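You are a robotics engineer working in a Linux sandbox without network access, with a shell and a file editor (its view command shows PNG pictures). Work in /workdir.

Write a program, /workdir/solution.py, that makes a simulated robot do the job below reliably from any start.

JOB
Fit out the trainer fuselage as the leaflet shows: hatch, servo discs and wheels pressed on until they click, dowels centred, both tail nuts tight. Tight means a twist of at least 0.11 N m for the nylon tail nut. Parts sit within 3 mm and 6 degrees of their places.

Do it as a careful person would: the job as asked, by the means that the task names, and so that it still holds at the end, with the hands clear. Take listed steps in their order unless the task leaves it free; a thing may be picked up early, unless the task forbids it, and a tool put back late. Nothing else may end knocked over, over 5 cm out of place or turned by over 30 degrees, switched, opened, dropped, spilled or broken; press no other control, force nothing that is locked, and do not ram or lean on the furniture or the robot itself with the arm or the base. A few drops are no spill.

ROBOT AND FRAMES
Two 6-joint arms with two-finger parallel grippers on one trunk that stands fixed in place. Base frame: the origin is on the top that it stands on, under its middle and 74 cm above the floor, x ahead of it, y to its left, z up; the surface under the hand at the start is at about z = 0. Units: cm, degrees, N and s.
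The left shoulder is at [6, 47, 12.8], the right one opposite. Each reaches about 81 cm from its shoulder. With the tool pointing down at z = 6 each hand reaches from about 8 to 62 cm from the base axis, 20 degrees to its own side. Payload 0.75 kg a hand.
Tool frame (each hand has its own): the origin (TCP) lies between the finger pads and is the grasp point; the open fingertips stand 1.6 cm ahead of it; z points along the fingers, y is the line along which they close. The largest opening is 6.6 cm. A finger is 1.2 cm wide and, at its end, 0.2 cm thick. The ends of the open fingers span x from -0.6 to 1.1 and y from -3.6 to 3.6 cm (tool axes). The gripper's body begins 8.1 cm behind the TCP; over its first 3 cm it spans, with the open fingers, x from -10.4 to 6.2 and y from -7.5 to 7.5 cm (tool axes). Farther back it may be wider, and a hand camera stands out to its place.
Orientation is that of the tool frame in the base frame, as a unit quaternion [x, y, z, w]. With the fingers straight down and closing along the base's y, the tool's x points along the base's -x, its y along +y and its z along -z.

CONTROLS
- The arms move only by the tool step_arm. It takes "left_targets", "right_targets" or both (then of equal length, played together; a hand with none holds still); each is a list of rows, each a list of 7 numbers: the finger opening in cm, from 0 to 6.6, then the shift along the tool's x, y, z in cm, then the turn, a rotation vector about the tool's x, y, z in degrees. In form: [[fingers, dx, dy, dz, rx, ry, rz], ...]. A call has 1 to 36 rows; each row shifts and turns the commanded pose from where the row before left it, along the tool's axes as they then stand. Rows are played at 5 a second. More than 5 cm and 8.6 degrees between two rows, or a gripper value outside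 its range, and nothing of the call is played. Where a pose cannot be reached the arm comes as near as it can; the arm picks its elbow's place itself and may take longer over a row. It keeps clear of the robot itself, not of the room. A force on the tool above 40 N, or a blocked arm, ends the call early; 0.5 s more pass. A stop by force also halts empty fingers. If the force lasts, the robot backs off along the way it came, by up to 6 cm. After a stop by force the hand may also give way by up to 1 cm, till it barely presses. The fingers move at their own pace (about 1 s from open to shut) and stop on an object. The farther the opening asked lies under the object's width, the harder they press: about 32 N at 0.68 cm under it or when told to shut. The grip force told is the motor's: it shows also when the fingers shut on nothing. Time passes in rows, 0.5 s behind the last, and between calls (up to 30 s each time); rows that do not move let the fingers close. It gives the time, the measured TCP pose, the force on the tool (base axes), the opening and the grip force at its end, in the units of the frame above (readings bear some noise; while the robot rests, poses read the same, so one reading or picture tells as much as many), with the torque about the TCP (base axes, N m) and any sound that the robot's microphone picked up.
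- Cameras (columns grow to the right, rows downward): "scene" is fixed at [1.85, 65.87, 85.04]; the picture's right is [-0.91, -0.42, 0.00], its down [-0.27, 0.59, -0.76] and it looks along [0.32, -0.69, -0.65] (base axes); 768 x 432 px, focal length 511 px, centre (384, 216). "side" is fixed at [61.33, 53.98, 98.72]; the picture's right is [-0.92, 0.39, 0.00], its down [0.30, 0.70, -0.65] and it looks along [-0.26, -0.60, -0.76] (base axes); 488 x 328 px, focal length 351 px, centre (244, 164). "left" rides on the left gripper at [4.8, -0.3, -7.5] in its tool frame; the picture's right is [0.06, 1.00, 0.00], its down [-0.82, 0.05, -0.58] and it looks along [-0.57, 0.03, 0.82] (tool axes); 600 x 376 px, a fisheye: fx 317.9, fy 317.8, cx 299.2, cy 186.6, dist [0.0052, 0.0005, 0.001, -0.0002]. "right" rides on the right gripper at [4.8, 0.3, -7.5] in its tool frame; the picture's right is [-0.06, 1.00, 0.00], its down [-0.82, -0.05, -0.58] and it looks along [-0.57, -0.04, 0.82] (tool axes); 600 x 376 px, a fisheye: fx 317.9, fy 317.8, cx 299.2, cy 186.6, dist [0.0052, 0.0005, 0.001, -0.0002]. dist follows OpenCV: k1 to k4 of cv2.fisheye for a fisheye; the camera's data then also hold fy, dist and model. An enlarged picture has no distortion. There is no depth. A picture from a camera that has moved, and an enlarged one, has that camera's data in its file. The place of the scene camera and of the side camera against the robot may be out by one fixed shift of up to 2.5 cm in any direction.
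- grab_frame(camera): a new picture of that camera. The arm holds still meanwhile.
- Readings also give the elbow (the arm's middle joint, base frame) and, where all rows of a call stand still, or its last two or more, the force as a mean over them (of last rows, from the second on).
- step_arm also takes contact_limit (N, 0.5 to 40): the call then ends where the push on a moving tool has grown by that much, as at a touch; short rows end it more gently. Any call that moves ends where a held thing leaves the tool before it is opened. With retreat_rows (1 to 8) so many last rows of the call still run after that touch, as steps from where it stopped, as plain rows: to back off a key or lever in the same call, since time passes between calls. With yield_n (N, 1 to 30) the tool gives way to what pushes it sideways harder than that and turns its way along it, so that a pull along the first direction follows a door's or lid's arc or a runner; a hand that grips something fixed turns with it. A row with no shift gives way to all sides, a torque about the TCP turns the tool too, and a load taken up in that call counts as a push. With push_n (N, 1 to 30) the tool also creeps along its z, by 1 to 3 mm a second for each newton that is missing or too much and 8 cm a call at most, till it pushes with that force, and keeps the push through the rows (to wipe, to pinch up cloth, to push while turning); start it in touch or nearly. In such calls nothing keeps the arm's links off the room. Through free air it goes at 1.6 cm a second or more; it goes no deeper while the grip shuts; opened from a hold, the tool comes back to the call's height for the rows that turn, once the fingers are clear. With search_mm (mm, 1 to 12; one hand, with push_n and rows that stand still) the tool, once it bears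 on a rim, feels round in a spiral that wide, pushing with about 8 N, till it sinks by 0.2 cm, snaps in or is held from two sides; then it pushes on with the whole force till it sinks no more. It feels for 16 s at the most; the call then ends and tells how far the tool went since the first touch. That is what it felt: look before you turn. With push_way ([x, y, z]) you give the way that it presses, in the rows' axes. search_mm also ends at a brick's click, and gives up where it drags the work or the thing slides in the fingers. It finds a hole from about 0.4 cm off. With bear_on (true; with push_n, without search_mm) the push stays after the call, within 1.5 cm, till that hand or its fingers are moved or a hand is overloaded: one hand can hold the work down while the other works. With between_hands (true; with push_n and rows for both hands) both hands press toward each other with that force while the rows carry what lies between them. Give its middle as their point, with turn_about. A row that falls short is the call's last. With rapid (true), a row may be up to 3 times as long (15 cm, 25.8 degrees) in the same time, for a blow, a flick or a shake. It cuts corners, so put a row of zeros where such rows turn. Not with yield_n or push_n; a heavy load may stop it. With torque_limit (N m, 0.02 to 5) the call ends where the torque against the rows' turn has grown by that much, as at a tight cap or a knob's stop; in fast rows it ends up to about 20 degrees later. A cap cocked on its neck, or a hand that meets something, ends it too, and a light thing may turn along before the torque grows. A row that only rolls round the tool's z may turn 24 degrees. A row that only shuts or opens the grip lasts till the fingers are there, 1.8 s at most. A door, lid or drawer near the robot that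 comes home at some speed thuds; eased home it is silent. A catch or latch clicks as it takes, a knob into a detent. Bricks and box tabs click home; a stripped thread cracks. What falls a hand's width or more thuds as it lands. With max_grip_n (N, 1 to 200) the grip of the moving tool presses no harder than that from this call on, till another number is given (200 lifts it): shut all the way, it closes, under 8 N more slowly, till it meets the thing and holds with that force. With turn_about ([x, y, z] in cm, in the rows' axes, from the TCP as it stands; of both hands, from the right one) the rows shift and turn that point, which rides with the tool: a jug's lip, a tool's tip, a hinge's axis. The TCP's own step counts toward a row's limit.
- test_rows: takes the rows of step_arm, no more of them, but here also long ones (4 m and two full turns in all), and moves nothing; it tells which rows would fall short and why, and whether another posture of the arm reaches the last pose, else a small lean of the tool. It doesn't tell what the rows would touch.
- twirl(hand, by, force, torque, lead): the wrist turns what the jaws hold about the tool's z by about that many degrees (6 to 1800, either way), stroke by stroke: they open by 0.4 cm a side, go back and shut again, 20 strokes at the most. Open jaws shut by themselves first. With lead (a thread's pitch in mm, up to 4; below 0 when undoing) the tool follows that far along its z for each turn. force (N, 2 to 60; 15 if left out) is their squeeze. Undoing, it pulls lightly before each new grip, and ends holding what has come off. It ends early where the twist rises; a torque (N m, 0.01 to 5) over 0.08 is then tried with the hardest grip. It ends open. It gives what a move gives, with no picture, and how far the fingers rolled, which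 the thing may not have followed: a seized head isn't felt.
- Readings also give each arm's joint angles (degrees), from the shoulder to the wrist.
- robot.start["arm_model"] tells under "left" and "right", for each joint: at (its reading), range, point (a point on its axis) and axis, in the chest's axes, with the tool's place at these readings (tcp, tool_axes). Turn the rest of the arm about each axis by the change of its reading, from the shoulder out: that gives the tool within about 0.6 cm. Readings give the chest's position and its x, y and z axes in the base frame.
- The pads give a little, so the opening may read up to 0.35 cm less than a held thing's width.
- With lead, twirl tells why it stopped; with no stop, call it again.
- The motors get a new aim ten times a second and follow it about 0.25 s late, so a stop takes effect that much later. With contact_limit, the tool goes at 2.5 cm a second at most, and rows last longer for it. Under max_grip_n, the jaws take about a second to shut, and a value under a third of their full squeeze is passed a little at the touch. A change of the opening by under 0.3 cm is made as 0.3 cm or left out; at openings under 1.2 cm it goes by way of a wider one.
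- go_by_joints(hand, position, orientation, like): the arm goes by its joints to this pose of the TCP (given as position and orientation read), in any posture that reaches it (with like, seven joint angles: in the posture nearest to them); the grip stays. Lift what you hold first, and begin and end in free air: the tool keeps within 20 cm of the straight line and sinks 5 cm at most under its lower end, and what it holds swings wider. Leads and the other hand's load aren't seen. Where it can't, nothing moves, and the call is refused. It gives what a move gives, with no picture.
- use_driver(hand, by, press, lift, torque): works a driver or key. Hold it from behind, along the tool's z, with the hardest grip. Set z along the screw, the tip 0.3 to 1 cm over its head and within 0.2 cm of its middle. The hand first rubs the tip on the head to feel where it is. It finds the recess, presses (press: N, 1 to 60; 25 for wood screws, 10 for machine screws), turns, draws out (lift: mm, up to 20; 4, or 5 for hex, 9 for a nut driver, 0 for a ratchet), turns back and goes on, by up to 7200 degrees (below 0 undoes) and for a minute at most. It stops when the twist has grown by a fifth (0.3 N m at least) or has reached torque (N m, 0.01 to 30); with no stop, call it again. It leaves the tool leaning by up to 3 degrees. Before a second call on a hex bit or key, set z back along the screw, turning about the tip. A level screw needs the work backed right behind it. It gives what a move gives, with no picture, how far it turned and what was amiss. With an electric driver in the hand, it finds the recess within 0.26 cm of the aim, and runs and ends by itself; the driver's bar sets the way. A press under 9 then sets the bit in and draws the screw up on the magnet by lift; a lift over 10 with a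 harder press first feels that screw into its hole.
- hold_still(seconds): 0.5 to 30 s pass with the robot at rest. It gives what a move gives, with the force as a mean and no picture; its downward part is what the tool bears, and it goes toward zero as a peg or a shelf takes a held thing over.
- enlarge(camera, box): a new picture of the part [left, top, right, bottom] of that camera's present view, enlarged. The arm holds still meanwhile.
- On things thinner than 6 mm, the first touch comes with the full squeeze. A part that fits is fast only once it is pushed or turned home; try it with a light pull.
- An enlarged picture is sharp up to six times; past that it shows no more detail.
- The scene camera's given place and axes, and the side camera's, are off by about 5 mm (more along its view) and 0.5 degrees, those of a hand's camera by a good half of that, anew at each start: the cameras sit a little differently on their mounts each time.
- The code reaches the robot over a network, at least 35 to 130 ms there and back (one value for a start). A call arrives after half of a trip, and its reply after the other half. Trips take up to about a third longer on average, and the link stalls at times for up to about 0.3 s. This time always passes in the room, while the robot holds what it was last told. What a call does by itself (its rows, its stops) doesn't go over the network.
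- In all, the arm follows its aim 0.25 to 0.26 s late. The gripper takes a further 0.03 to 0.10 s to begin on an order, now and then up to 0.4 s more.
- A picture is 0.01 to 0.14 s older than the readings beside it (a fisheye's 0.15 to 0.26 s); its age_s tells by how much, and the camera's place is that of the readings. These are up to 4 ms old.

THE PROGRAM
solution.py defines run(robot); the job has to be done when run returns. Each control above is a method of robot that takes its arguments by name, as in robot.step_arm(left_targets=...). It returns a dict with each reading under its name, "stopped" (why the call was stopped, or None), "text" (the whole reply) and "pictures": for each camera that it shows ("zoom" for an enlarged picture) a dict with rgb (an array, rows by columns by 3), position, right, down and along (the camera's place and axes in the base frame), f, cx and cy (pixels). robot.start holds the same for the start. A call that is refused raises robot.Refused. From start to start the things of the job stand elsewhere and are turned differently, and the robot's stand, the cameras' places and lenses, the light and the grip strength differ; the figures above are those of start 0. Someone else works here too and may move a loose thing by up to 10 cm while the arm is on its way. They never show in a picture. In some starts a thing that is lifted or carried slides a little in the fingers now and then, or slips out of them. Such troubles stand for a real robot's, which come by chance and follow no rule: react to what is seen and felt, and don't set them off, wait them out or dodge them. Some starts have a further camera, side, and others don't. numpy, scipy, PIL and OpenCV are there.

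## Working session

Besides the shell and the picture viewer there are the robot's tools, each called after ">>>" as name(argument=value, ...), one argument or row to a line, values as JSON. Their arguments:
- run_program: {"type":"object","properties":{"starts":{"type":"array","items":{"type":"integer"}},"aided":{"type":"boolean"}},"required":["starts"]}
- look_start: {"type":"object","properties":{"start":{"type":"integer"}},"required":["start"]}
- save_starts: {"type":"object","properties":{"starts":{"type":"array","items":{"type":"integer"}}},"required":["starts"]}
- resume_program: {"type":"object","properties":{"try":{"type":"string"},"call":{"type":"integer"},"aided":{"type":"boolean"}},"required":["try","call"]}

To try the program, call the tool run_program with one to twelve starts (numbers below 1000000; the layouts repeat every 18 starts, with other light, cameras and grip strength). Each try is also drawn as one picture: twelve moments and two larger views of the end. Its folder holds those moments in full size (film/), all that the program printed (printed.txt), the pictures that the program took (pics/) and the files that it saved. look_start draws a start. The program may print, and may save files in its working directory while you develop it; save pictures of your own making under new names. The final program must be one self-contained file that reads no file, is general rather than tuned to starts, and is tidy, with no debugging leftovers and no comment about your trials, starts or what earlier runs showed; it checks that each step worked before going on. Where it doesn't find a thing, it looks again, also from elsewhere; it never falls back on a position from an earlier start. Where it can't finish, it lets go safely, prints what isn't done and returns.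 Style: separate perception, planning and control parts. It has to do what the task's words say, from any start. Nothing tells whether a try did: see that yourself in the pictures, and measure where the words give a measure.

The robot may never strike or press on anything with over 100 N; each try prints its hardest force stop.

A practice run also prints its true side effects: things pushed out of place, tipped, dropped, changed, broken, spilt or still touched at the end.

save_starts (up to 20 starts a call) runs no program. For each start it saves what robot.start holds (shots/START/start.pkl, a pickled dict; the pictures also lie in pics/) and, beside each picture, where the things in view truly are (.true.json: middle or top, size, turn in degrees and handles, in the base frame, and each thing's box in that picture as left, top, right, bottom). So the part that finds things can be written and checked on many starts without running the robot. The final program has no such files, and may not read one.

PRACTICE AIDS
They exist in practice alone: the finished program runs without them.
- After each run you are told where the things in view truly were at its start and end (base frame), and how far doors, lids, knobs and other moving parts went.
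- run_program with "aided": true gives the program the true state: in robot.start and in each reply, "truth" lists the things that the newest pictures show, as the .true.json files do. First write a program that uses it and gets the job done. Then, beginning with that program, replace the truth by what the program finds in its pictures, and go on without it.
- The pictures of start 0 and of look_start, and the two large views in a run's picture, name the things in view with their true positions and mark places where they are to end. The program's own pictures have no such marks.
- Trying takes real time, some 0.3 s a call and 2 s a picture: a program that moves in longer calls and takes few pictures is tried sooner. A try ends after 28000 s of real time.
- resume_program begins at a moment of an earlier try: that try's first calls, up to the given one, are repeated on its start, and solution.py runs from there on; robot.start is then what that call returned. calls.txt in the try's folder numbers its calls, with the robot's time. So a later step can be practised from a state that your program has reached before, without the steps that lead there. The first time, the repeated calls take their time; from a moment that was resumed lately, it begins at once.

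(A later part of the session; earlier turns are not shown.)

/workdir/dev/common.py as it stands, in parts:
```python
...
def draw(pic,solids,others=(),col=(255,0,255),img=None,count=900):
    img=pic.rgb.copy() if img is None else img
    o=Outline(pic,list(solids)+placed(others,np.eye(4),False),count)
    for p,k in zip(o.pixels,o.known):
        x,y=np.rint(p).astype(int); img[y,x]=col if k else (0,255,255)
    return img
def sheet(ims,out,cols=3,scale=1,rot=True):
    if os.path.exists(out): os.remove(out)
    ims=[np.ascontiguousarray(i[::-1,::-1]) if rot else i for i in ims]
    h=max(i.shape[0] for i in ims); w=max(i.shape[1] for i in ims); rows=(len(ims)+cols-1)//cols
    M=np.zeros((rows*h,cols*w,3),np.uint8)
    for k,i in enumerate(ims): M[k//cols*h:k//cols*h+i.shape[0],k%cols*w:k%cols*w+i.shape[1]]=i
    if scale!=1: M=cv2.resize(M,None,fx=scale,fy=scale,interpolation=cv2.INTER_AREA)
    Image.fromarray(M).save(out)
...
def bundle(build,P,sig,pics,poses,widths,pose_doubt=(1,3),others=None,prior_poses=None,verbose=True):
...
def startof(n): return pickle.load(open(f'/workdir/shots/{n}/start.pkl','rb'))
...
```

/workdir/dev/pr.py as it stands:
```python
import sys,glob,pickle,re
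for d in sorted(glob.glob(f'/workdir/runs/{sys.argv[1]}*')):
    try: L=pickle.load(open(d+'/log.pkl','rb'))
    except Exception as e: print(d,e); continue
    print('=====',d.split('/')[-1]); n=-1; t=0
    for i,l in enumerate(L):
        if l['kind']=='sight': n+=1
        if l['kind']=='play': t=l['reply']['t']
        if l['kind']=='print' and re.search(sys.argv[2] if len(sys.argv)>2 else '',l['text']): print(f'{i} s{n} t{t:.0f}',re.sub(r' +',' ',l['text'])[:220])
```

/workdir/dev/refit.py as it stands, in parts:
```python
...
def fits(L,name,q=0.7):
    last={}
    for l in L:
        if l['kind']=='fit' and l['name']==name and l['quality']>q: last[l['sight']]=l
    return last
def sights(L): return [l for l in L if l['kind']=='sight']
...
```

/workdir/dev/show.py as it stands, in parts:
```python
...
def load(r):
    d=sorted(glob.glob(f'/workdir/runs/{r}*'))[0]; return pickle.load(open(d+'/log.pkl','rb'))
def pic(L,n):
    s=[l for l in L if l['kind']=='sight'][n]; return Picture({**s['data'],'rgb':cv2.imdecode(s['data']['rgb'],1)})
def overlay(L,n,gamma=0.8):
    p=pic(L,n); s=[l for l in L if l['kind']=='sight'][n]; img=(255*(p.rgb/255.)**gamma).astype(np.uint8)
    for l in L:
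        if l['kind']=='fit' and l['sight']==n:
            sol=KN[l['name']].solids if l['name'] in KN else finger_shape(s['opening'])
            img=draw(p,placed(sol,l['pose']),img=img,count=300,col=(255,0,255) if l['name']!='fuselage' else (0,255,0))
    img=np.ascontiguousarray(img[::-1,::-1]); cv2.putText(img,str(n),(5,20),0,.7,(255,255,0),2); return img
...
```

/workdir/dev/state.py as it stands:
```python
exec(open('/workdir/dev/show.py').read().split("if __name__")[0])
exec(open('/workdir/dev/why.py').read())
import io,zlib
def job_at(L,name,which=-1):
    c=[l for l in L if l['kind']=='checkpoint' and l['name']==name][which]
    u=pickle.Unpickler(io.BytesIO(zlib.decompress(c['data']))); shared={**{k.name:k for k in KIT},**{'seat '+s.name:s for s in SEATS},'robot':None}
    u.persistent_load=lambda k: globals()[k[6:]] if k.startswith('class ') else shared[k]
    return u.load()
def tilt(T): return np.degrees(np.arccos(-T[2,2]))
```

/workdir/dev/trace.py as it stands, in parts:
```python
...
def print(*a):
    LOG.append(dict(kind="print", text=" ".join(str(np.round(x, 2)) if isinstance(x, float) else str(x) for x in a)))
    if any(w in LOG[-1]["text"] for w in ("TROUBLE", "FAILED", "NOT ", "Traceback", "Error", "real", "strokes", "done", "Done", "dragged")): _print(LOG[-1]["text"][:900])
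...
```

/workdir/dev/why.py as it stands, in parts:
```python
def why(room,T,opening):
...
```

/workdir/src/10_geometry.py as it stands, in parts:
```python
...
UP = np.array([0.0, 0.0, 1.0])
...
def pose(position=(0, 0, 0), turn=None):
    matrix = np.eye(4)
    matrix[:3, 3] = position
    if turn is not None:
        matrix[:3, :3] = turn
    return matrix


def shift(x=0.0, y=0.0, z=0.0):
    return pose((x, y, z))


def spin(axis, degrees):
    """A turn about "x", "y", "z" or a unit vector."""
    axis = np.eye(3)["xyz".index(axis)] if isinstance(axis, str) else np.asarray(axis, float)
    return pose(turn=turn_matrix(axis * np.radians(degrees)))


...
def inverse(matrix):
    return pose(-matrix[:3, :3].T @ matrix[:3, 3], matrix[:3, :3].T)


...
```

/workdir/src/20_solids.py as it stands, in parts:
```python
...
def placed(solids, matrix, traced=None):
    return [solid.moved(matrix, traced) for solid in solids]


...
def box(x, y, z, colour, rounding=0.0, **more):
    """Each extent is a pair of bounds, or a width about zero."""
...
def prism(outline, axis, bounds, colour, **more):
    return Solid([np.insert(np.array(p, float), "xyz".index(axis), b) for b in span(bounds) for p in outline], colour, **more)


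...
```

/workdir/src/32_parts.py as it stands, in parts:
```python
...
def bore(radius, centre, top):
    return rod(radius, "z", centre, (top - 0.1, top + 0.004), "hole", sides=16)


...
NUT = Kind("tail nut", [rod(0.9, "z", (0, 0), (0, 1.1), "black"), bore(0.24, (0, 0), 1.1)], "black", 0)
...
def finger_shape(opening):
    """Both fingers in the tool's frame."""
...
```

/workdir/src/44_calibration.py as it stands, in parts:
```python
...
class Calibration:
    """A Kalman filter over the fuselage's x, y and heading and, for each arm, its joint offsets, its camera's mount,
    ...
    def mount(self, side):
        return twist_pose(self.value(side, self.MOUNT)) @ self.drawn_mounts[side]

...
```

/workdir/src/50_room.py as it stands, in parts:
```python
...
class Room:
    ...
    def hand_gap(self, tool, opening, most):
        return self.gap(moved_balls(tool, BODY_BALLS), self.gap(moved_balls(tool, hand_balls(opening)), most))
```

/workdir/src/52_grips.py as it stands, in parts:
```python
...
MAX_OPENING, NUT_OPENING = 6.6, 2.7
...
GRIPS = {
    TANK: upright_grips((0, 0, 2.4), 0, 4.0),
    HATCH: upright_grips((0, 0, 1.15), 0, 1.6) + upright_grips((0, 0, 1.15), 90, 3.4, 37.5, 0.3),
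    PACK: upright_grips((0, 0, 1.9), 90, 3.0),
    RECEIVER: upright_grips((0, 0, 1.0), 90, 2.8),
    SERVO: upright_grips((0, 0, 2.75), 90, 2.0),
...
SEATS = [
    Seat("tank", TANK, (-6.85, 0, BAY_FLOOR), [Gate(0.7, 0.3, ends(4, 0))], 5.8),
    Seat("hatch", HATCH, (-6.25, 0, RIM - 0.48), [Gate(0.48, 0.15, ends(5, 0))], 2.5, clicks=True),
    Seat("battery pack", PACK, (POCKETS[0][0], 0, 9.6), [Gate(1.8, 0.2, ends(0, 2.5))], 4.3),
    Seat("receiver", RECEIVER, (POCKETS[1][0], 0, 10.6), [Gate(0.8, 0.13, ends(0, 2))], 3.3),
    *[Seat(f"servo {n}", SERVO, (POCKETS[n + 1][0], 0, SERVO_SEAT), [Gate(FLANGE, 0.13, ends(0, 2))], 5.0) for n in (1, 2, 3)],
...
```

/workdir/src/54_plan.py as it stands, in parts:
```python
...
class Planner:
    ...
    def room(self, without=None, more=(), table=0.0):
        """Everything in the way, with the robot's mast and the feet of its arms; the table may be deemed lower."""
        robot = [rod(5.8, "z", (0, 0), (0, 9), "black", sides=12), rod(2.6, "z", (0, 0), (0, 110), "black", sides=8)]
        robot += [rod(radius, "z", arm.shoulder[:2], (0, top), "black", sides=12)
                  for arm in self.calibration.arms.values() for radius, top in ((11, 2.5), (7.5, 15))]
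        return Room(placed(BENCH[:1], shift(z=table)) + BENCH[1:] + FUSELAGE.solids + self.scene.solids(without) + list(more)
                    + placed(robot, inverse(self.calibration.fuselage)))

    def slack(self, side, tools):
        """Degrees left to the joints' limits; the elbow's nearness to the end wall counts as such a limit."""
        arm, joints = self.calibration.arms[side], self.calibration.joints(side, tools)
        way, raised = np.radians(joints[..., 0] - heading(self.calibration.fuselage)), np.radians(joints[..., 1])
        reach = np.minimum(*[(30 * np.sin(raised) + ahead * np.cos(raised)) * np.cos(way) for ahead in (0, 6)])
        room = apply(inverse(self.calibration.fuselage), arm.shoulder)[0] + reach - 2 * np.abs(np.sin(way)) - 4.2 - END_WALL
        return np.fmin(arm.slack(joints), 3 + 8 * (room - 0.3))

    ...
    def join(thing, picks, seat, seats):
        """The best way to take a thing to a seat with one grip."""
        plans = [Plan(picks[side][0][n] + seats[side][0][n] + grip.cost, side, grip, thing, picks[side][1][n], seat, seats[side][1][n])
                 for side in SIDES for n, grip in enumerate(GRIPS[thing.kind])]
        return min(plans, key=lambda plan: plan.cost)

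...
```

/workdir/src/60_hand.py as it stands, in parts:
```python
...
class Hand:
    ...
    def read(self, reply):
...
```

```bash
cd /workdir && cat dev/common.py dev/why.py dev/plantest.py src/30_shapes.py src/15_arm.py
```

```text
import sys,glob,pickle,time,json,os
from PIL import Image
for f in sorted(glob.glob('/workdir/src/*.py')): exec(compile(open(f).read(),f,'exec'))
np.set_printoptions(precision=2,suppress=True,linewidth=220)
def draw(pic,solids,others=(),col=(255,0,255),img=None,count=900):
    img=pic.rgb.copy() if img is None else img
    o=Outline(pic,list(solids)+placed(others,np.eye(4),False),count)
    for p,k in zip(o.pixels,o.known):
        x,y=np.rint(p).astype(int); img[y,x]=col if k else (0,255,255)
    return img
def sheet(ims,out,cols=3,scale=1,rot=True):
    if os.path.exists(out): os.remove(out)
    ims=[np.ascontiguousarray(i[::-1,::-1]) if rot else i for i in ims]
    h=max(i.shape[0] for i in ims); w=max(i.shape[1] for i in ims); rows=(len(ims)+cols-1)//cols
    M=np.zeros((rows*h,cols*w,3),np.uint8)
    for k,i in enumerate(ims): M[k//cols*h:k//cols*h+i.shape[0],k%cols*w:k%cols*w+i.shape[1]]=i
    if scale!=1: M=cv2.resize(M,None,fx=scale,fy=scale,interpolation=cv2.INTER_AREA)
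    Image.fromarray(M).save(out)
class NS(dict):
    __getattr__=dict.__getitem__
def rtool(r,h): return pose(r[h+'_position'],Rotation.from_quat(r[h+'_orientation']).as_matrix())
def bundle(build,P,sig,pics,poses,widths,pose_doubt=(1,3),others=None,prior_poses=None,verbose=True):
    "poses: camera<-model for each picture (list of lists of pictures allowed)"
    P=NS(P); P0=dict(P); names=[n for n in P if sig.get(n,sig['*'])>0]; sg=np.array([sig.get(n,sig['*']) for n in names]); poses=list(poses)
    for width in widths:
        sol=build(P); base=[s.points for s in sol]; off=np.r_[0,np.cumsum([len(b) for b in base])]; B=np.vstack(base)
        D=np.array([(np.vstack([s.points for s in build(NS({**P,n:P[n]+1e-4}))])-B)/1e-4 for n in names])
        A=[];E=[];W=[]
        for k,(pl,T) in enumerate(zip(pics,poses)):
            pl=pl if isinstance(pl,list) else [pl]; Js=[];es=[];ws=[]
            for pic in pl:
                o=Outline(pic,placed(sol,T)+(placed(others[k],np.eye(4),False) if others else []),1500)
                if len(o.points)<5: continue
                d=D[:,off[o.source[:,0]]+o.source[:,1]]*(1-o.share)[:,None]+D[:,off[o.source[:,0]]+o.source[:,2]]*o.share[:,None]
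                Jp=np.einsum('nij,ij->in',d,o.gradient()@T[:3,:3]); sc=1 if width<4 else 2
                Js.append(np.c_[Jp,o.jacobian()]); es.append(Evidence(o,int(3*width/sc+3),sc)); ws.append(o.weight)
            ev=es[0]; ev.offsets,ev.scores=np.vstack([e.offsets for e in es]),np.vstack([e.scores for e in es])
            A.append(np.vstack(Js)); E.append(ev); W.append(np.concatenate(ws))
        n=len(names); N=n+6*len(pics); x=np.zeros(N)
        for it in range(6):
            H=np.zeros((N,N)); g=np.zeros(N); H[:n,:n]=np.diag(1/sg**2); g[:n]=np.array([P0[m]-P[m] for m in names])/sg**2; q=[]
            for k in range(len(pics)):
                ix=np.r_[np.arange(n),n+6*k+np.arange(6)]
                offs,mer=E[k].match(A[k]@x[ix],np.full(len(A[k]),width)); w=W[k]*mer/(width**2+1)
                H[np.ix_(ix,ix)]+=A[k].T@(A[k]*w[:,None]); g[ix]+=A[k].T@(w*offs)
                if prior_poses:
                    I=np.linalg.inv(prior_poses[k][1]); H[np.ix_(ix[n:],ix[n:])]+=I; g[ix[n:]]+=I@pose_twist(prior_poses[k][0]@inverse(poses[k]))
                else: H[ix[n:],ix[n:]]+=1/np.diag(doubt(*pose_doubt))
                q.append(mer@W[k]/W[k].sum())
            x=np.linalg.solve(H,g)
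        for m,d in zip(names,x): P[m]+=d
        poses=[twist_pose(x[n+6*k:n+6*k+6])@T for k,T in enumerate(poses)]
    sd=np.sqrt(np.diag(np.linalg.inv(H)))
    if verbose:
        print('quality',np.array(q)); print(', '.join(f'{m}={P[m]:.3f}'+(f'(±{s:.2f})' if s>0.02 else '') for m,s in zip(names,sd)))
    return P,poses
def survey(n):
    f=glob.glob(f'/workdir/runs/01[34]_start{n}/log.pkl')
    return pickle.load(open(f[0],'rb')) if f else None
def startof(n): return pickle.load(open(f'/workdir/shots/{n}/start.pkl','rb'))
def truthof(n):
    out={}
    for f in glob.glob(f'/workdir/shots/{n}/pics/*.true.json'):
        for t in json.load(open(f))['things']: out[(t['name'],*t['centre'])]=t
    return list(out.values())
ORIGIN={0:(44,2.5),1:(39,7.5),2:(39,17.5),3:(39,17.5),4:(44,2.5),5:(44,12.5),6:(39,17.5),7:(39,12.5),8:(39,17.5),9:(44,12.5),10:(44,12.5),11:(44,12.5),12:(44,12.5),13:(39,17.5),14:(44,17.5),15:(44,12.5),16:(39,17.5),17:(44,12.5)}
NAMES={'fuel tank':TANK,'receiver pack':PACK,'radio receiver':RECEIVER,'tray servo':SERVO,'wing dowel':DOWEL,'tailplane':TAILPLANE,'tail fin':FIN,'tank hatch':HATCH,'servo disc':DISC,'nylon tail nut':NUT}
def truepose(t):
    k=NAMES[t['name']]; R=spin('z',t['yaw']+180); c=apply(R,k.centre); return shift(t['centre'][0]-c[0],t['centre'][1]-c[1])@R@k.rests[0]
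def fusof(n): return shift(*ORIGIN[n%18])@spin('z',90)
def why(room,T,opening):
    best=(9,)
    for name,balls in [('finger',hand_balls(opening))]+[(n,skin([s],.8,0)) for n,s in zip(('rail','cam','motor','block','wrist'),gripper_shape())]:
        b=moved_balls(T,balls)
        for i,s in enumerate(room.solids):
            if np.linalg.norm(s.centre-T[:3,3])<s.radius+28:
                g=Room([s]).gap(b,best[0])
                if g<best[0]: best=(g,name,s.colour,s.centre.round(0))
    return best
exec(open('/workdir/dev/common.py').read())
KN={k.name:k for k in KIT}
WHEELS={6:[(13,18,-12),(21,16,-12)],7:[(12,24,-25),(20,20,-25)],0:[(13,26,22),(21,29,22)],1:[(5,26,23),(13,29,23)],2:[(12,18,37),(19,24,37)],3:[(14,27,-21),(6,30,-21)],4:[(16,26,153),(24,22,153)],5:[(7,28,29),(14,32,29)],9:[(13,20,21),(21,24,21)],10:[(7,30,-4),(15.6,29.4,-4)],11:[(12,15,5),(21,16,5)],13:[(13,18,-12),(21,16,-12)],14:[(14,18,10),(23,19,10)]}
def world(n):
    cal=Calibration(startof(n)); cal.state[:2]=ORIGIN[n]; sc=Scene()
    sc.loose=[Thing(NAMES[t['name']],inverse(fusof(n))@truepose(t)) for t in truthof(n)]+[Thing(WHEEL,shift(x,y,3.05)@spin('z',h)) for x,y,h in WHEELS.get(n,[])]
    sc.stands=[s for t in sc.loose for s in placed(t.kind.stand,t.pose)]
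    return cal,sc,Planner(cal,sc)
def tilt(T): return np.degrees(np.arccos(-T[2,2]))
if __name__=='__main__':
  for n in map(int,sys.argv[1:]):
    cal,sc,pl=world(n); o=[]; t0=time.time(); tr=0
    for seat in SEATS:
        for k in range(3):
            things=[t for t in sc.loose if t.kind is seat.kind]
            if not things: break
            p=pl.choose(things,seat)
            if p is None: o.append(seat.name+" NONE"); break
            T=p.seated@p.grip.tool; t1=time.time()
            try: r=pl.route(p.side,cal.joints(p.side,shift(z=2.5)@p.pick()),cal.joints(p.side,p.seat.before(p.seat.clear)@T),np.vstack([hand_balls(p.grip.width),moved_balls(inverse(p.grip.tool),SKINS[seat.kind])]),p.thing)
            except Trouble: o.append('NOROUTE')
            tr+=time.time()-t1
            o.append(f"{seat.name[:2]}{'' if p.seat is seat else '>'}{p.side[0].upper()}{tilt(T):.0f}:{p.cost:.0f}"); p.thing.pose=p.seated
            if p.seat is seat: sc.loose.remove(p.thing); sc.fitted.append(p.thing); break
    print(n,ORIGIN[n],' '.join(o),f'{time.time()-t0:.0f}s/{tr:.0f}s',flush=True)

# The fuselage's frame: origin on the table under the firewall, x towards the nose, y to the aircraft's left.
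RIM, TRAY, BAY_FLOOR, TAIL_SEAT = 13.0, 11.4, 8.2, 13.2
POCKETS = ((-16.0, 1.55, 2.65), (-21.0, 1.45, 2.3), (-25.5, 1.05, 2.05), (-29.9, 1.05, 2.05), (-34.3, 1.05, 2.05))
DOWEL_HOLES, DOWEL_HEIGHT = (-13.4, -37.6), 12.1
STUD_X, STUD_Y, STUD_TOP = -55.35, 3.3, 15.43
AXLE_X, AXLE_Z, COLLAR_Y, AXLE_END = -9.5, 4.0, 8.8, 11.0
END_WALL, BACK_WALL, TAPE_LINE = -76.5, -30.5, 26.0


def fuselage_shape():
    tray = dict(z=(TRAY - 0.5, TRAY), colour="brown", faces=[(UP, "ply")])
    solids = [box(x, 7.2, (6, RIM), "ply") for x in ((-0.5, 0), (-12.5, -12), (-39, -38.5))]
    front = -12.5
    for x, half_length, half_width in POCKETS:
        solids.append(box((x + half_length, front), 7.2, **tray))
        front = x - half_length
        solids += [box((front, x + half_length), (side * half_width, side * 3.6), **tray) for side in (1, -1)]
    solids += [
        box((-38.5, front), 7.2, **tray),
        box((-23.5, -12.5), 7.2, (6, 9.9), "foam", traced=False),
        box((-38.5, -23.5), 7.2, (6, 6.4), "foam", traced=False),
        box((-12, -0.5), 7.2, (6, BAY_FLOOR), "ply"),
        box((-2.5, -2.0), 4.3, (BAY_FLOOR, 8.9), "black"),
        box((-11.7, -11.2), 4.3, (BAY_FLOOR, 8.9), "black"),
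        Solid([(x, side * y, z) for x, y, heights in ((-39, 4, (6, RIM)), (-59.3, 0.9, (11, 12.92)))
               for side in (1, -1) for z in heights], "red"),
        box((STUD_X - 3, STUD_X + 3), 9.04, (12.92, TAIL_SEAT), "ply"),
        box((-45.5, -1.5), 11.0, (0, 1), "brown"),
        rod(1.4, "z", (2.2, 0), (9, 14.4), "steel", sides=12, traced=False),
        box((0, 5.7), 3.6, (8, 11), "steel", traced=False),
        turned([(1.8, 5.7), (1.7, 6.85), (1.2, 8), (0.1, 9.2)], "x", (0, 10), "red", sides=16),
        prism([(y, edge * z) for y, z in ((-10.5, 0.1), (-7, 0.9), (7, 0.9), (10.5, 0.1)) for edge in (1, -1)], "x", 0.7, "black",
              traced=False).moved(shift(6.33, 0, 10) @ spin("x", -17)),
    ]
    for x in (-4.0, -32.5):
        solids.append(box((x - 0.75, x + 0.75), 8.0, (1, 6), "brown"))
        solids += [box((x - 0.75, x + 0.75), (side * 4.02, side * 5.2), (1, 8.5), "brown") for side in (1, -1)]
    for side in (1, -1):
        outward = np.array([0, side, 0])
        leg = (AXLE_X - 1.1, AXLE_X + 1.1)
        solids += [
            box((-39, 0), (side * 3.6, side * 4.01), (6, RIM), "ply", faces=[(outward, "white"), (-outward, "lining")]),
            box((-39, 0), (side * 4.0, side * 4.015), (8.72, 10.62), "red"),
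            box((-39, 0), (side * 4.0, side * 4.015), (7.88, 8.32), "navy"),
            box((-5.23, -2.0), (side * 2.12, side * 2.63), (BAY_FLOOR, 8.9), "black"),
            box((-11.7, -8.46), (side * 2.12, side * 2.63), (BAY_FLOOR, 8.9), "black"),
            turned([(0.2, TAIL_SEAT), (0.2, STUD_TOP - 0.15), (0.11, STUD_TOP)], "z", (STUD_X, side * STUD_Y), "steel", sides=12),
            prism([(side * 3.5, 6.1), (side * 8.5, 5.13), (side * 8.5, 4.83), (side * 3.5, 5.8)], "x", leg, "steel"),
            box(leg, (side * 8.2, side * 8.5), (3.0, 5.13), "steel"),
            rod(0.5, "y", (AXLE_X, AXLE_Z), (side * 8.5, side * COLLAR_Y), "steel", sides=16),
            turned([(0.19, side * COLLAR_Y), (0.19, side * (AXLE_END - 0.2)), (0.1, side * AXLE_END)], "y", (AXLE_X, AXLE_Z),
                   "steel", sides=12),
        ]
        solids += [rod(0.35, "y", (x, DOWEL_HEIGHT), (side * 3.595, side * 4.015), "hole") for x in DOWEL_HOLES]
    return solids


def bench_shape():
    """The table, the walls, the leaflets on their shelves and the other kit beyond the tape."""
    leaflet = [(-13.75, 10.65), (-26.2, 38.3), (BACK_WALL, 38.3), (BACK_WALL, 10.65)]
    return [
        box((-90, 90), (-50, 70), (-9, 0), "mat"), box((-99, END_WALL), (-50, 90), (0, 120), "lining"),
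        box((-90, 90), (-50, BACK_WALL), (0, 120), "lining"), prism(leaflet, "x", (-58.5, -16.5), "white"),
        box((-59.1, -15.9), (BACK_WALL, -13.3), (9.3, 10.65), "ply"), prism(leaflet, "x", (35, 80), "white"),
        *[box((x - 0.6, x + 0.6), (BACK_WALL, -15.1), (0, 9.3), "ply") for x in (-57.5, -17.5)],
        box((35, 80), (BACK_WALL, -13.3), (0, 10.65), "ply"), box((TAPE_LINE + 2.5, 80), (-14, 22), (0, 4), "beech"),
        box((34, 80), (-14, 22), (0, 9), "black")]


# ======================================================================================================
# KINEMATICS
# ======================================================================================================
class Kinematics:
    """Waist, shoulder, elbow and a roll-pitch-roll wrist, with the lengths and limits of the robot's arm model."""

    def __init__(self, start, side):
        model, joints = start["arm_model"][side], [0, 1, 3, 4, 5, 6]
        points = np.array(model["point"])
        upper = points[3] - points[1]
        self.shoulder = points[1] + [0, 0, start["chest position"][2]]
        self.lengths = np.linalg.norm([upper, points[5] - points[3], model["tcp"] - points[5]], axis=1)
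        self.bend = np.degrees(np.arctan2(np.cross(UP, upper) @ model["axis"][1], upper[2])) - model["at"][1]
        self.limits = np.array(model["range"])[joints]

    def frames(self, joints):
        """The frames of the six joints, then the tool's."""
        upper = self.lengths[0] * np.array([np.sin(np.radians(self.bend)), 0, np.cos(np.radians(self.bend))])
        links = [self.shoulder, 0 * UP, upper, self.lengths[1] * UP, 0 * UP, 0 * UP]
        frames = [np.eye(4)]
        for link, axis, angle in zip(links, "zyyzyz", joints):
            frames.append(frames[-1] @ pose(link) @ spin(axis, angle))
        return frames[1:] + [frames[-1] @ shift(z=self.lengths[2])]

    def tool(self, joints):
        return self.frames(joints)[-1]

    def twists(self, joints):
        """The motion of the tool, as a twist in the base frame, for one degree of each joint (columns)."""
        axes = [(frame[:3, 3], frame[:3, "xyz".index(axis)]) for frame, axis in zip(self.frames(joints), "zyyzyz")]
        return np.radians([np.r_[np.cross(point, axis), axis] for point, axis in axes]).T

    def solve(self, tools):
        """Joint angles for tool poses, with the elbow up and the wrist bent down; NaN where they are too far."""
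        upper, fore, hand = self.lengths
        x, y, z = np.moveaxis(tools[..., :3, 3] - hand * tools[..., :3, 2] - self.shoulder, -1, 0)
        waist, distance = np.arctan2(y, x), np.sqrt(x * x + y * y + z * z)
        with np.errstate(invalid="ignore"):
            fold = np.arccos((distance ** 2 - upper ** 2 - fore ** 2) / (2 * upper * fore))
        raised = np.arctan2(np.hypot(x, y), z) - np.arctan2(fore * np.sin(fold), upper + fore * np.cos(fold))
        c, s, cp, sp = np.cos(waist), np.sin(waist), np.cos(raised + fold), np.sin(raised + fold)
        forearm = np.moveaxis(np.array([[c * cp, s * cp, -sp], [-s, c, 0 * c], [c * sp, s * sp, cp]]), (0, 1), (-2, -1))
        w = forearm @ tools[..., :3, :3]
        wrist = np.arctan2(w[..., 1, 2], w[..., 0, 2]), np.arccos(w[..., 2, 2].clip(-1, 1)), np.arctan2(w[..., 2, 1], -w[..., 2, 0])
        return np.degrees(np.stack([waist, raised, fold, *wrist], axis=-1)) + [0, -self.bend, self.bend, 0, 0, 0]

    @staticmethod
    def sweep(first, second):
        """Roughly how many centimetres the hand travels between two sets of joint angles."""
        return np.linalg.norm((second - first) * [0.85, 0.85, 0.7, 0.35, 0.35, 0.2])

    def slack(self, joints):
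        """Degrees left to the nearest joint limit, stretched elbow or straight wrist; below zero out of reach."""
        low = np.maximum(self.limits[:, 0], [-110, -180, self.bend + 12, -110, 14, -180])
        high = np.minimum(self.limits[:, 1], [110, 180, 165, 110, 180, 180])
        return np.nan_to_num(np.minimum(joints - low, high - joints).min(-1), nan=-90)
```

```bash
cd /workdir && cat > /tmp/a.py <<'E'
exec(open('/workdir/dev/state.py').read())
L=load('025_start17'); job=job_at(L,'right tail nut'); pl=job.planner
nut=job.scene.fitted[-1]; seat=SEATS[14]; room=pl.room(nut)
print([ (t.kind.name,t.centre) for t in job.scene.fitted])
for seat in SEATS[14:16]:
  for gi in range(0,25,2):
    grip=GRIPS[NUT][gi]
    tools=np.array([shift(z=0.1)@seat.pose@spin('z',-yaw)@grip.tool for yaw in range(0,360,5)])
    s=pl.slack('right',tools)
    print(gi*5-60,''.join('#' if a<=4 else ('.' if room.hand_gap(t,NUT_OPENING,.3)>.2 else str(int(np.clip(room.hand_gap(t,NUT_OPENING,.3)*-10+2,0,9)))) for t,a in zip(tools,s)))
  print(why(room,tools[0],2.7), why(room,shift(z=0.1)@seat.pose@GRIPS[NUT][12].tool,2.7))
E
python /tmp/a.py; python dev/show.py 025_start1 183 203 | cut -c1-220;  python dev/show.py 025_start1 p 11 12 14 18 22 23
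```

```text
[('tailplane', array([-55.1 ,   0.04,  13.64])), ('fin', array([-55.61,   0.03,  19.67])), ('tail nut', array([-55.35,   3.12,  15.  ]))]
-60 99999999##################6559999999999999992000000####00000000000000099
-50 45555556555############7665687799999999999400000000####00000000000000013
-40 4555555555555666565668778675678875565765520000000000##000000000000000245
-30 5565656556656666678877655687678766865777664211111111##111111111111113455
-20 5565566777788676756878665678657778765778766664111111##111111111111356555
-10 565667877677868765677775766878778777578777866666631###568668534577765555
0 557776778767877765211466666666567876568777677786876####45775666667777765
10 568775778665564111111111135555555655566687666785676####67688555556866787
20 568777765642111111111111111245565655556565666775567####56877755577667787
30 568765631111111111111111111111245555555556565666667####76768666686756787
40 566663111111111111111111111111112455555555566665666####66867766678676567
50 999996111111111####1111111111111113545555555666############5666666569999
60 999999991111111####1111111111111111245555555##################5669999999
(np.float64(-2.3445839169458225), 'wrist', 'lining', array([-88.,  20.,  60.])) (np.float64(-0.3504942919657176), 'finger', 'red', array([-56.,   0.,  20.]))
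-60 999111#######################9999999999999995558755#####5555565559999999
-50 4311111####################111499999999999868767687#####7756555556555555
-40 4542111119##############11111111466656656788657687786#666565565555555556
-30 6554211111159999999999911111114656676686578676876567##887666656655665555
-20 6566542111111111111111111113566677876677877667876667##857577788777666556
-10 5556658786545766876543135566677787875677877868768678###66777667888776765
0 566677686667556864325666777777768786556887666666666####56687877678677876
10 568766876655678677788877557867678766555565565553111####11136656777766877
20 567776677555687865667776557866666656556655553111111####11111114656666877
30 577865668666687767767776765566666555556553211111111####11111111113565677
40 56757768866688676666656666655555555655432122222#############112222235666
50 999996666666665#####666666666555555555322222###################222269999
60 999999995655565#####6555555655555555422222#######################9999999
(np.float64(-2.3445839169458225), 'wrist', 'lining', array([-88.,  20.,  60.])) (np.float64(-0.3925072305504615), 'finger', 'red', array([-56.,   0.,  20.]))
183 t238.0 r go/travel/follow n25  tip [-65.13  19.26  28.75] lag [0.18 0.04 1.03 0.03 0.24 0.47] -+---- F [-1.2  0.9 -1.9] o6.59  
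185   fit s22 fuselage q0.72 n282 s1.1 d [-0.01 -0.04  0.04] [0.04 0.13 0.06]
186   fit s22 servo q0.94 n116 s1.0 d [ 0.05  0.1  -0.02] [-0.19 -0.1  -0.27]
187   fit s22 tail nut q0.76 n64 s1.4 d [0.09 0.18 0.02] [-0.3   0.05 -0.01]
188 >> dragged to [-67.86  14.85   2.07] -3.78
189 t242.3 r go/travel/follow n15  tip [-65.25  23.98   7.76] lag [ 3.76 -6.64 -0.2   3.68 10.1  10.02] -+---- F [ 1.1 -0.1  1.3] o6.59  
190 >> tailplane TROUBLE out of reach at [-67.86  14.85   2.07] from [-67.86  14.85   2.07]
191 t245.8 r go/travel/follow n13  tip [-64.42  19.67  28.78] lag [-0.22 -0.43  1.45 -0.09 -0.03 -0.36] +--+++ F [-1.4 -1.9 -3.4] o6.59  
193   fit s23 fuselage q0.76 n315 s1.6 d [-0.01  0.01  0.1 ] [ 0.1   0.06 -0.02]
194   fit s23 servo q0.94 n107 s1.0 d [ 0.04  0.05 -0.02] [-0.26 -0.01 -0.3 ]
195   fit s23 tail nut q0.76 n65 s1.5 d [0.13 0.1  0.  ] [-0.36  0.14 -0.  ]
196 t250.5 r go/travel/follow n16  tip [-68.19  23.85   4.6 ] lag [-0.12 -0.04  0.56 -0.13 -0.49 -0.48] -++--- F [-0.9  1.5  0.8] o6.59  
198   fit s24 tailplane q1.00 n592 s2.0 d [-0.04  0.09 -0.14] [ 0.28 -0.1   0.12]
199   homed [-0.04 -0.    0.07]
200   homed [-0.02  0.02 -0.06]
201   homed [-0.03 -0.03 -0.03]
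202 >> oint angles"],
              ~~~~~~~~~~~~~~~~~~~~~~~^^^^^^^^^^^^^^^^^^^^^^^^^^^^^^^^^^^^^^^^^^^^^^^^^^^^^^^^^^^^^^^^^^^^^^^^^^^^^^^^^^^^^^^^^^^^^^^^^^^^^
                                      orientat
```

View /workdir/v/a.png

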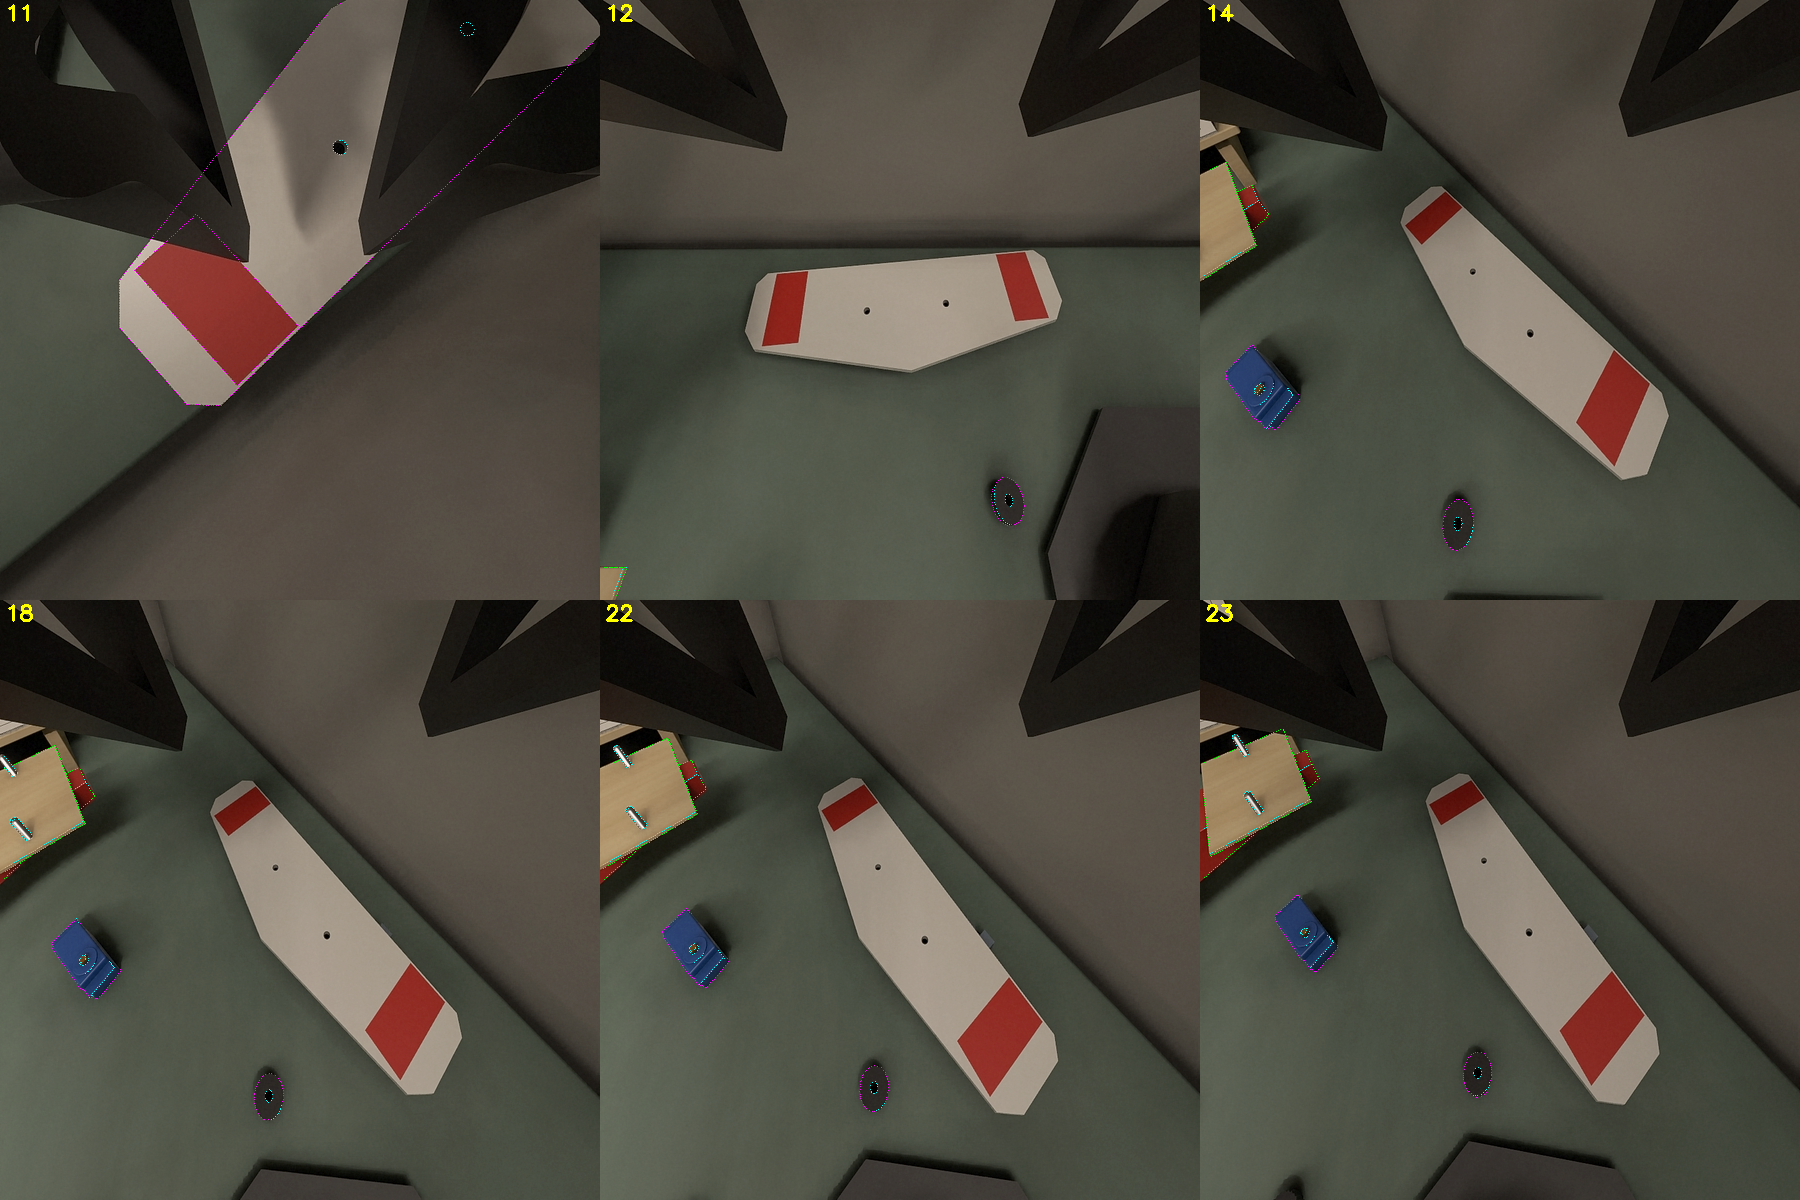

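```bash
cd /workdir && python - <<'E'
import sys; sys.argv=['x']
exec(open('/workdir/dev/show.py').read().split("if __name__")[0])
A=load('025_start13'); B=load('025_start17')
for L,ns in ((A,(40,49,54,56)),(B,(22,34))):
  for l in L:
    if l['kind']=='fit' and l['sight'] in ns: print(l['sight'],l['name'],round(l['quality'],2),l['count'],round(l['surprise'],1))
sheet([overlay(A,n) for n in (40,49,54,56)]+[overlay(B,n) for n in (22,34)],'/workdir/v/a.png',3,1,rot=False)
E
```

```text
40 fin 0.49 652 0.9
40 fin 0.5 652 0.4
49 fin 0.02 420 2.6
54 fin 0.81 604 0.0
54 fin 0.81 605 0.0
54 fuselage 0.0 0 0.0
56 fuselage 0.84 161 1.1
56 fin 0.59 455 3.1
22 fin 0.15 414 3.6
34 fuselage 0.68 218 0.7
34 fin 0.62 346 0.8
```

View /workdir/v/a.png

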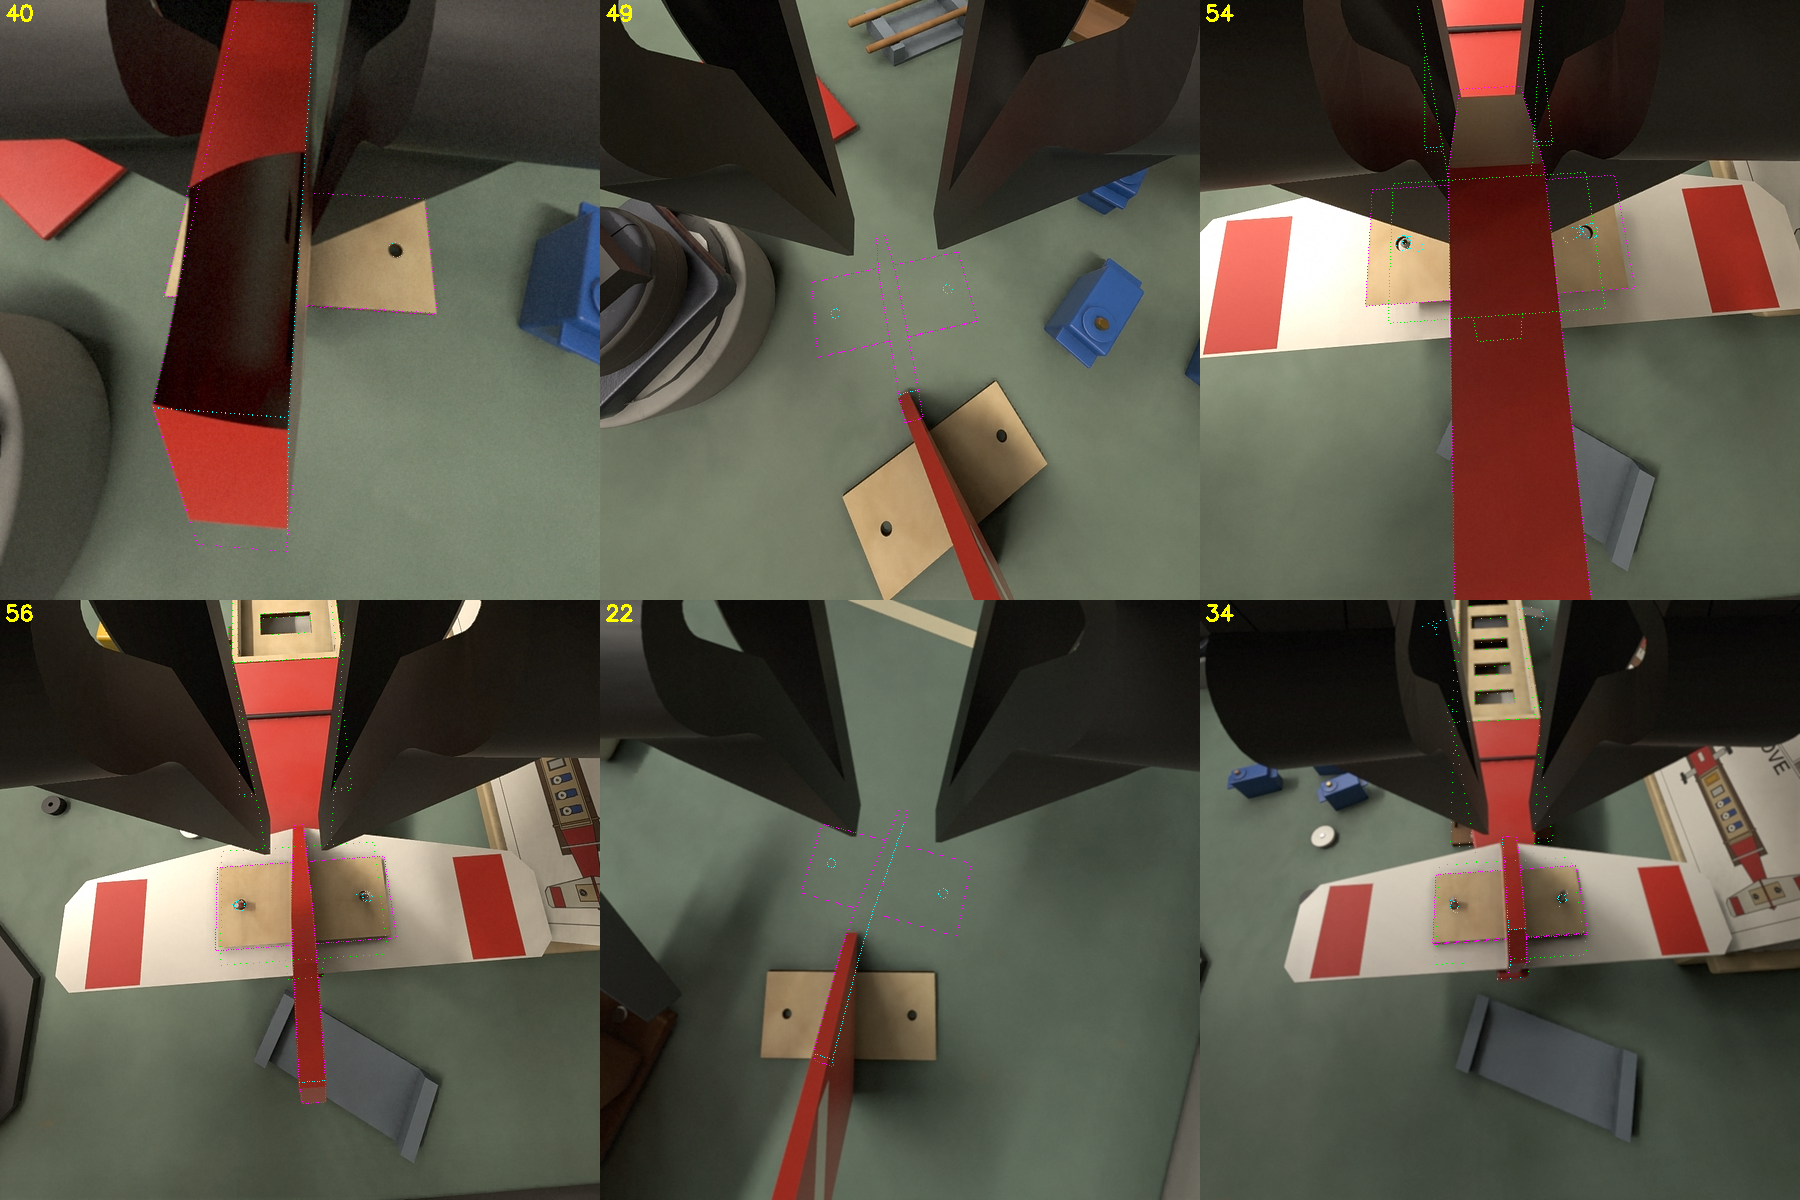

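```bash
cd /workdir && ls -d runs/024* runs/023* runs/018*; python dev/pr.py 024 "tailplane|TROUBLE" | cut -c1-170; cat dev/refit.py | head -40
```

```text
runs/018_start0
runs/023_start13
runs/023_start2
runs/023_start3
runs/023_start5
runs/024_start4
runs/024_start5
runs/024_start6
runs/024_start7
===== 024_start4
119 s21 t185 tailplane grip miss [-0.01 0.04 -0.06] width -0.1
135 s24 t192 tailplane try 0 miss [-0.13 -0.03 -0.08]
161 s28 t200 tailplane try 1 miss [ 0.02 -0.04 -0.12]
168 s29 t213 tailplane short 0.09 
174 s30 t216 tailplane seen 0.95 [-0.02 -0.04 0.14] 0.3
===== 024_start5
60 s13 t112 right wheel TROUBLE out of reach
135 s22 t182 right wheel TROUBLE out of reach
193 s30 t229 right wheel TROUBLE out of reach
220 s34 t258 right wheel TROUBLE out of reach
235 s36 t276 right wheel TROUBLE out of reach
253 s38 t308 tailplane grip miss [ 0.06 0.01 -0.09] width -0.09
269 s41 t316 tailplane try 0 miss [-0.05 0. -0.22]
276 s42 t324 tailplane short 0.18 
282 s43 t326 tailplane seen 0.95 [-0.07 0.01 0.22] 0.37
423 s61 t444 right tail nut TROUBLE out of reach
619 s81 t563 right tail nut TROUBLE it does not go in
===== 024_start6
120 s21 t172 tailplane grip miss [-0.01 -0.05 0.02] width -0.37
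122 s21 t173 tailplane TROUBLE it slipped out of the fingers
400 s34 t597 left tail nut TROUBLE stopped in row 7 (right hand): the held thing left the tool; the commanded pose is now the measured one
===== 024_start7
60 s13 t118 right wheel TROUBLE out of reach
117 s21 t175 right wheel TROUBLE out of reach
246 s37 t276 tailplane grip miss [-0.01 0.1 -0.15] width -0.15
262 s40 t283 tailplane try 0 miss [ 0.1 -0.01 -0.16]
269 s41 t291 tailplane short 0.05 
275 s42 t294 tailplane seen 0.92 [0.07 0.06 0.14] 0.21
281 s43 t305 fin TROUBLE it is not where it was
288 s45 t326 fin TROUBLE it is not where it was
295 s47 t345 fin TROUBLE it is not where it was
302 s49 t366 fin TROUBLE it is not where it was
309 s51 t388 fin TROUBLE it is not where it was
exec(open('/workdir/dev/show.py').read().split("if __name__")[0])
def fits(L,name,q=0.7):
    last={}
    for l in L:
        if l['kind']=='fit' and l['name']==name and l['quality']>q: last[l['sight']]=l
    return last
def sights(L): return [l for l in L if l['kind']=='sight']
if __name__=='__main__':
    L=load('023_start5'); F=fits(L,'tailplane',.75); print(list(F))
    def build(P):
        return [prism(mirrored([(P.a,0),(P.b,P.by),(P.c,13),(P.d,13),(P.e,P.ey),(P.f,0)]),'z',(0,.6),'white'),
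          *[box((P.r0,P.r1),(s*P.ry0,s*P.ry1),(.5,.604),'red') for s in(1,-1)],*[bore(P.r,(0,s*P.hy),.6) for s in(1,-1)]]
    P=dict(a=4.0,b=1.8,by=12,c=.6,d=-2.8,e=-3.6,ey=12.2,f=-3.59,r0=-3.5,r1=1.7,ry0=8.6,ry1=11.4,r=.26,hy=3.3)
    ns=list(F); pics=[pic(L,n) for n in ns]; poses=[F[n]['pose']@shift(.3) for n in ns]
    L2=load([r for r in sorted(os.listdir('/workdir/runs')) if r.startswith('020')][0])
    for r in [r for r in sorted(os.listdir('/workdir/runs')) if r.startswith('020')]:
        L2=load(r); F2=fits(L2,'tailplane',.75); pics+=[pic(L2,n) for n in F2]; poses+=[F2[n]['pose']@shift(.3) for n in F2]
    bundle(build,P,{'*':.1,'f':.02},pics,poses,(4,2,1.5,1))
    L=load('023_start3'); F=fits(L,'fuselage',.55); print({n:(round(l['quality'],2),l['count']) for n,l in F.items()})
```

```bash
cd /workdir && cat > /tmp/fin.py <<'E'
exec(open('/workdir/dev/refit.py').read().split("if __name__=='__main__':\n    L=load('023")[0])
pics=[];poses=[];oth=[]
for r in ('025_start6','025_start13','025_start17','024_start4','024_start5'):
    L=load(r); F=fits(L,'fin',.55); S=sights(L)
    cal=Calibration(startof(int(r.split('start')[1])))
    for n in list(F)[::2]:
        cal.state=S[n]['state']; pics.append(pic(L,n)); poses.append(F[n]['pose']); oth.append(placed(finger_shape(S[n]['opening']),inverse(cal.mount(S[n]['side']))))
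print(len(pics))
def build(P):
    return [box((P.f0,P.f1),2*P.fy,(0,P.fz),"brown",faces=[(UP,"ply")]),
    prism([(P.ax,P.fz),(P.bx,P.bz),(P.cx,P.top),(P.dx,P.top),(P.ex,P.ez),(P.gx,P.fz)],"y",P.t,"red"),
    box((P.w0,P.w1),P.t+.01,(P.wz0,P.wz1),"white"),*[bore(P.r,(0,s*3.3),P.fz) for s in (1,-1)]]
P=dict(f0=-2,f1=2,fy=4.5,fz=.4,ax=4,bx=-.2,bz=10.4,cx=-1.2,top=11.2,dx=-3.6,ex=-4.4,ez=10,gx=-3.8,t=.6,w0=-3.9,w1=.5,wz0=6.78,wz1=8.2,r=.26)
P,poses=bundle(build,P,{'*':.1,'fz':0,'top':0},pics,poses,(6,4,2,1.5,1),others=oth)
sheet([draw(p,placed(build(P),T),o) for p,T,o in list(zip(pics,poses,oth))[::3][:12]],'/workdir/v/a.png',4,.75)
E
python /tmp/fin.py
```

```text
29
quality [0.86 0.84 0.88 0.88 0.78 0.6  0.97 0.98 0.87 0.96 0.98 0.85 0.81 0.67 0.77 0.98 0.91 0.95 0.78 0.7  0.58 0.88 0.86 0.97 0.9  0.97 0.72 0.79 0.57]
f0=-2.003, f1=2.006, fy=4.505, ax=4.006, bx=-0.225, bz=10.424, cx=-1.208, dx=-3.595, ex=-4.391, ez=10.007, gx=-3.794, t=0.604, w0=-3.874(±0.04), w1=0.538(±0.05), wz0=6.714(±0.05), wz1=8.178(±0.04), r=0.255
```

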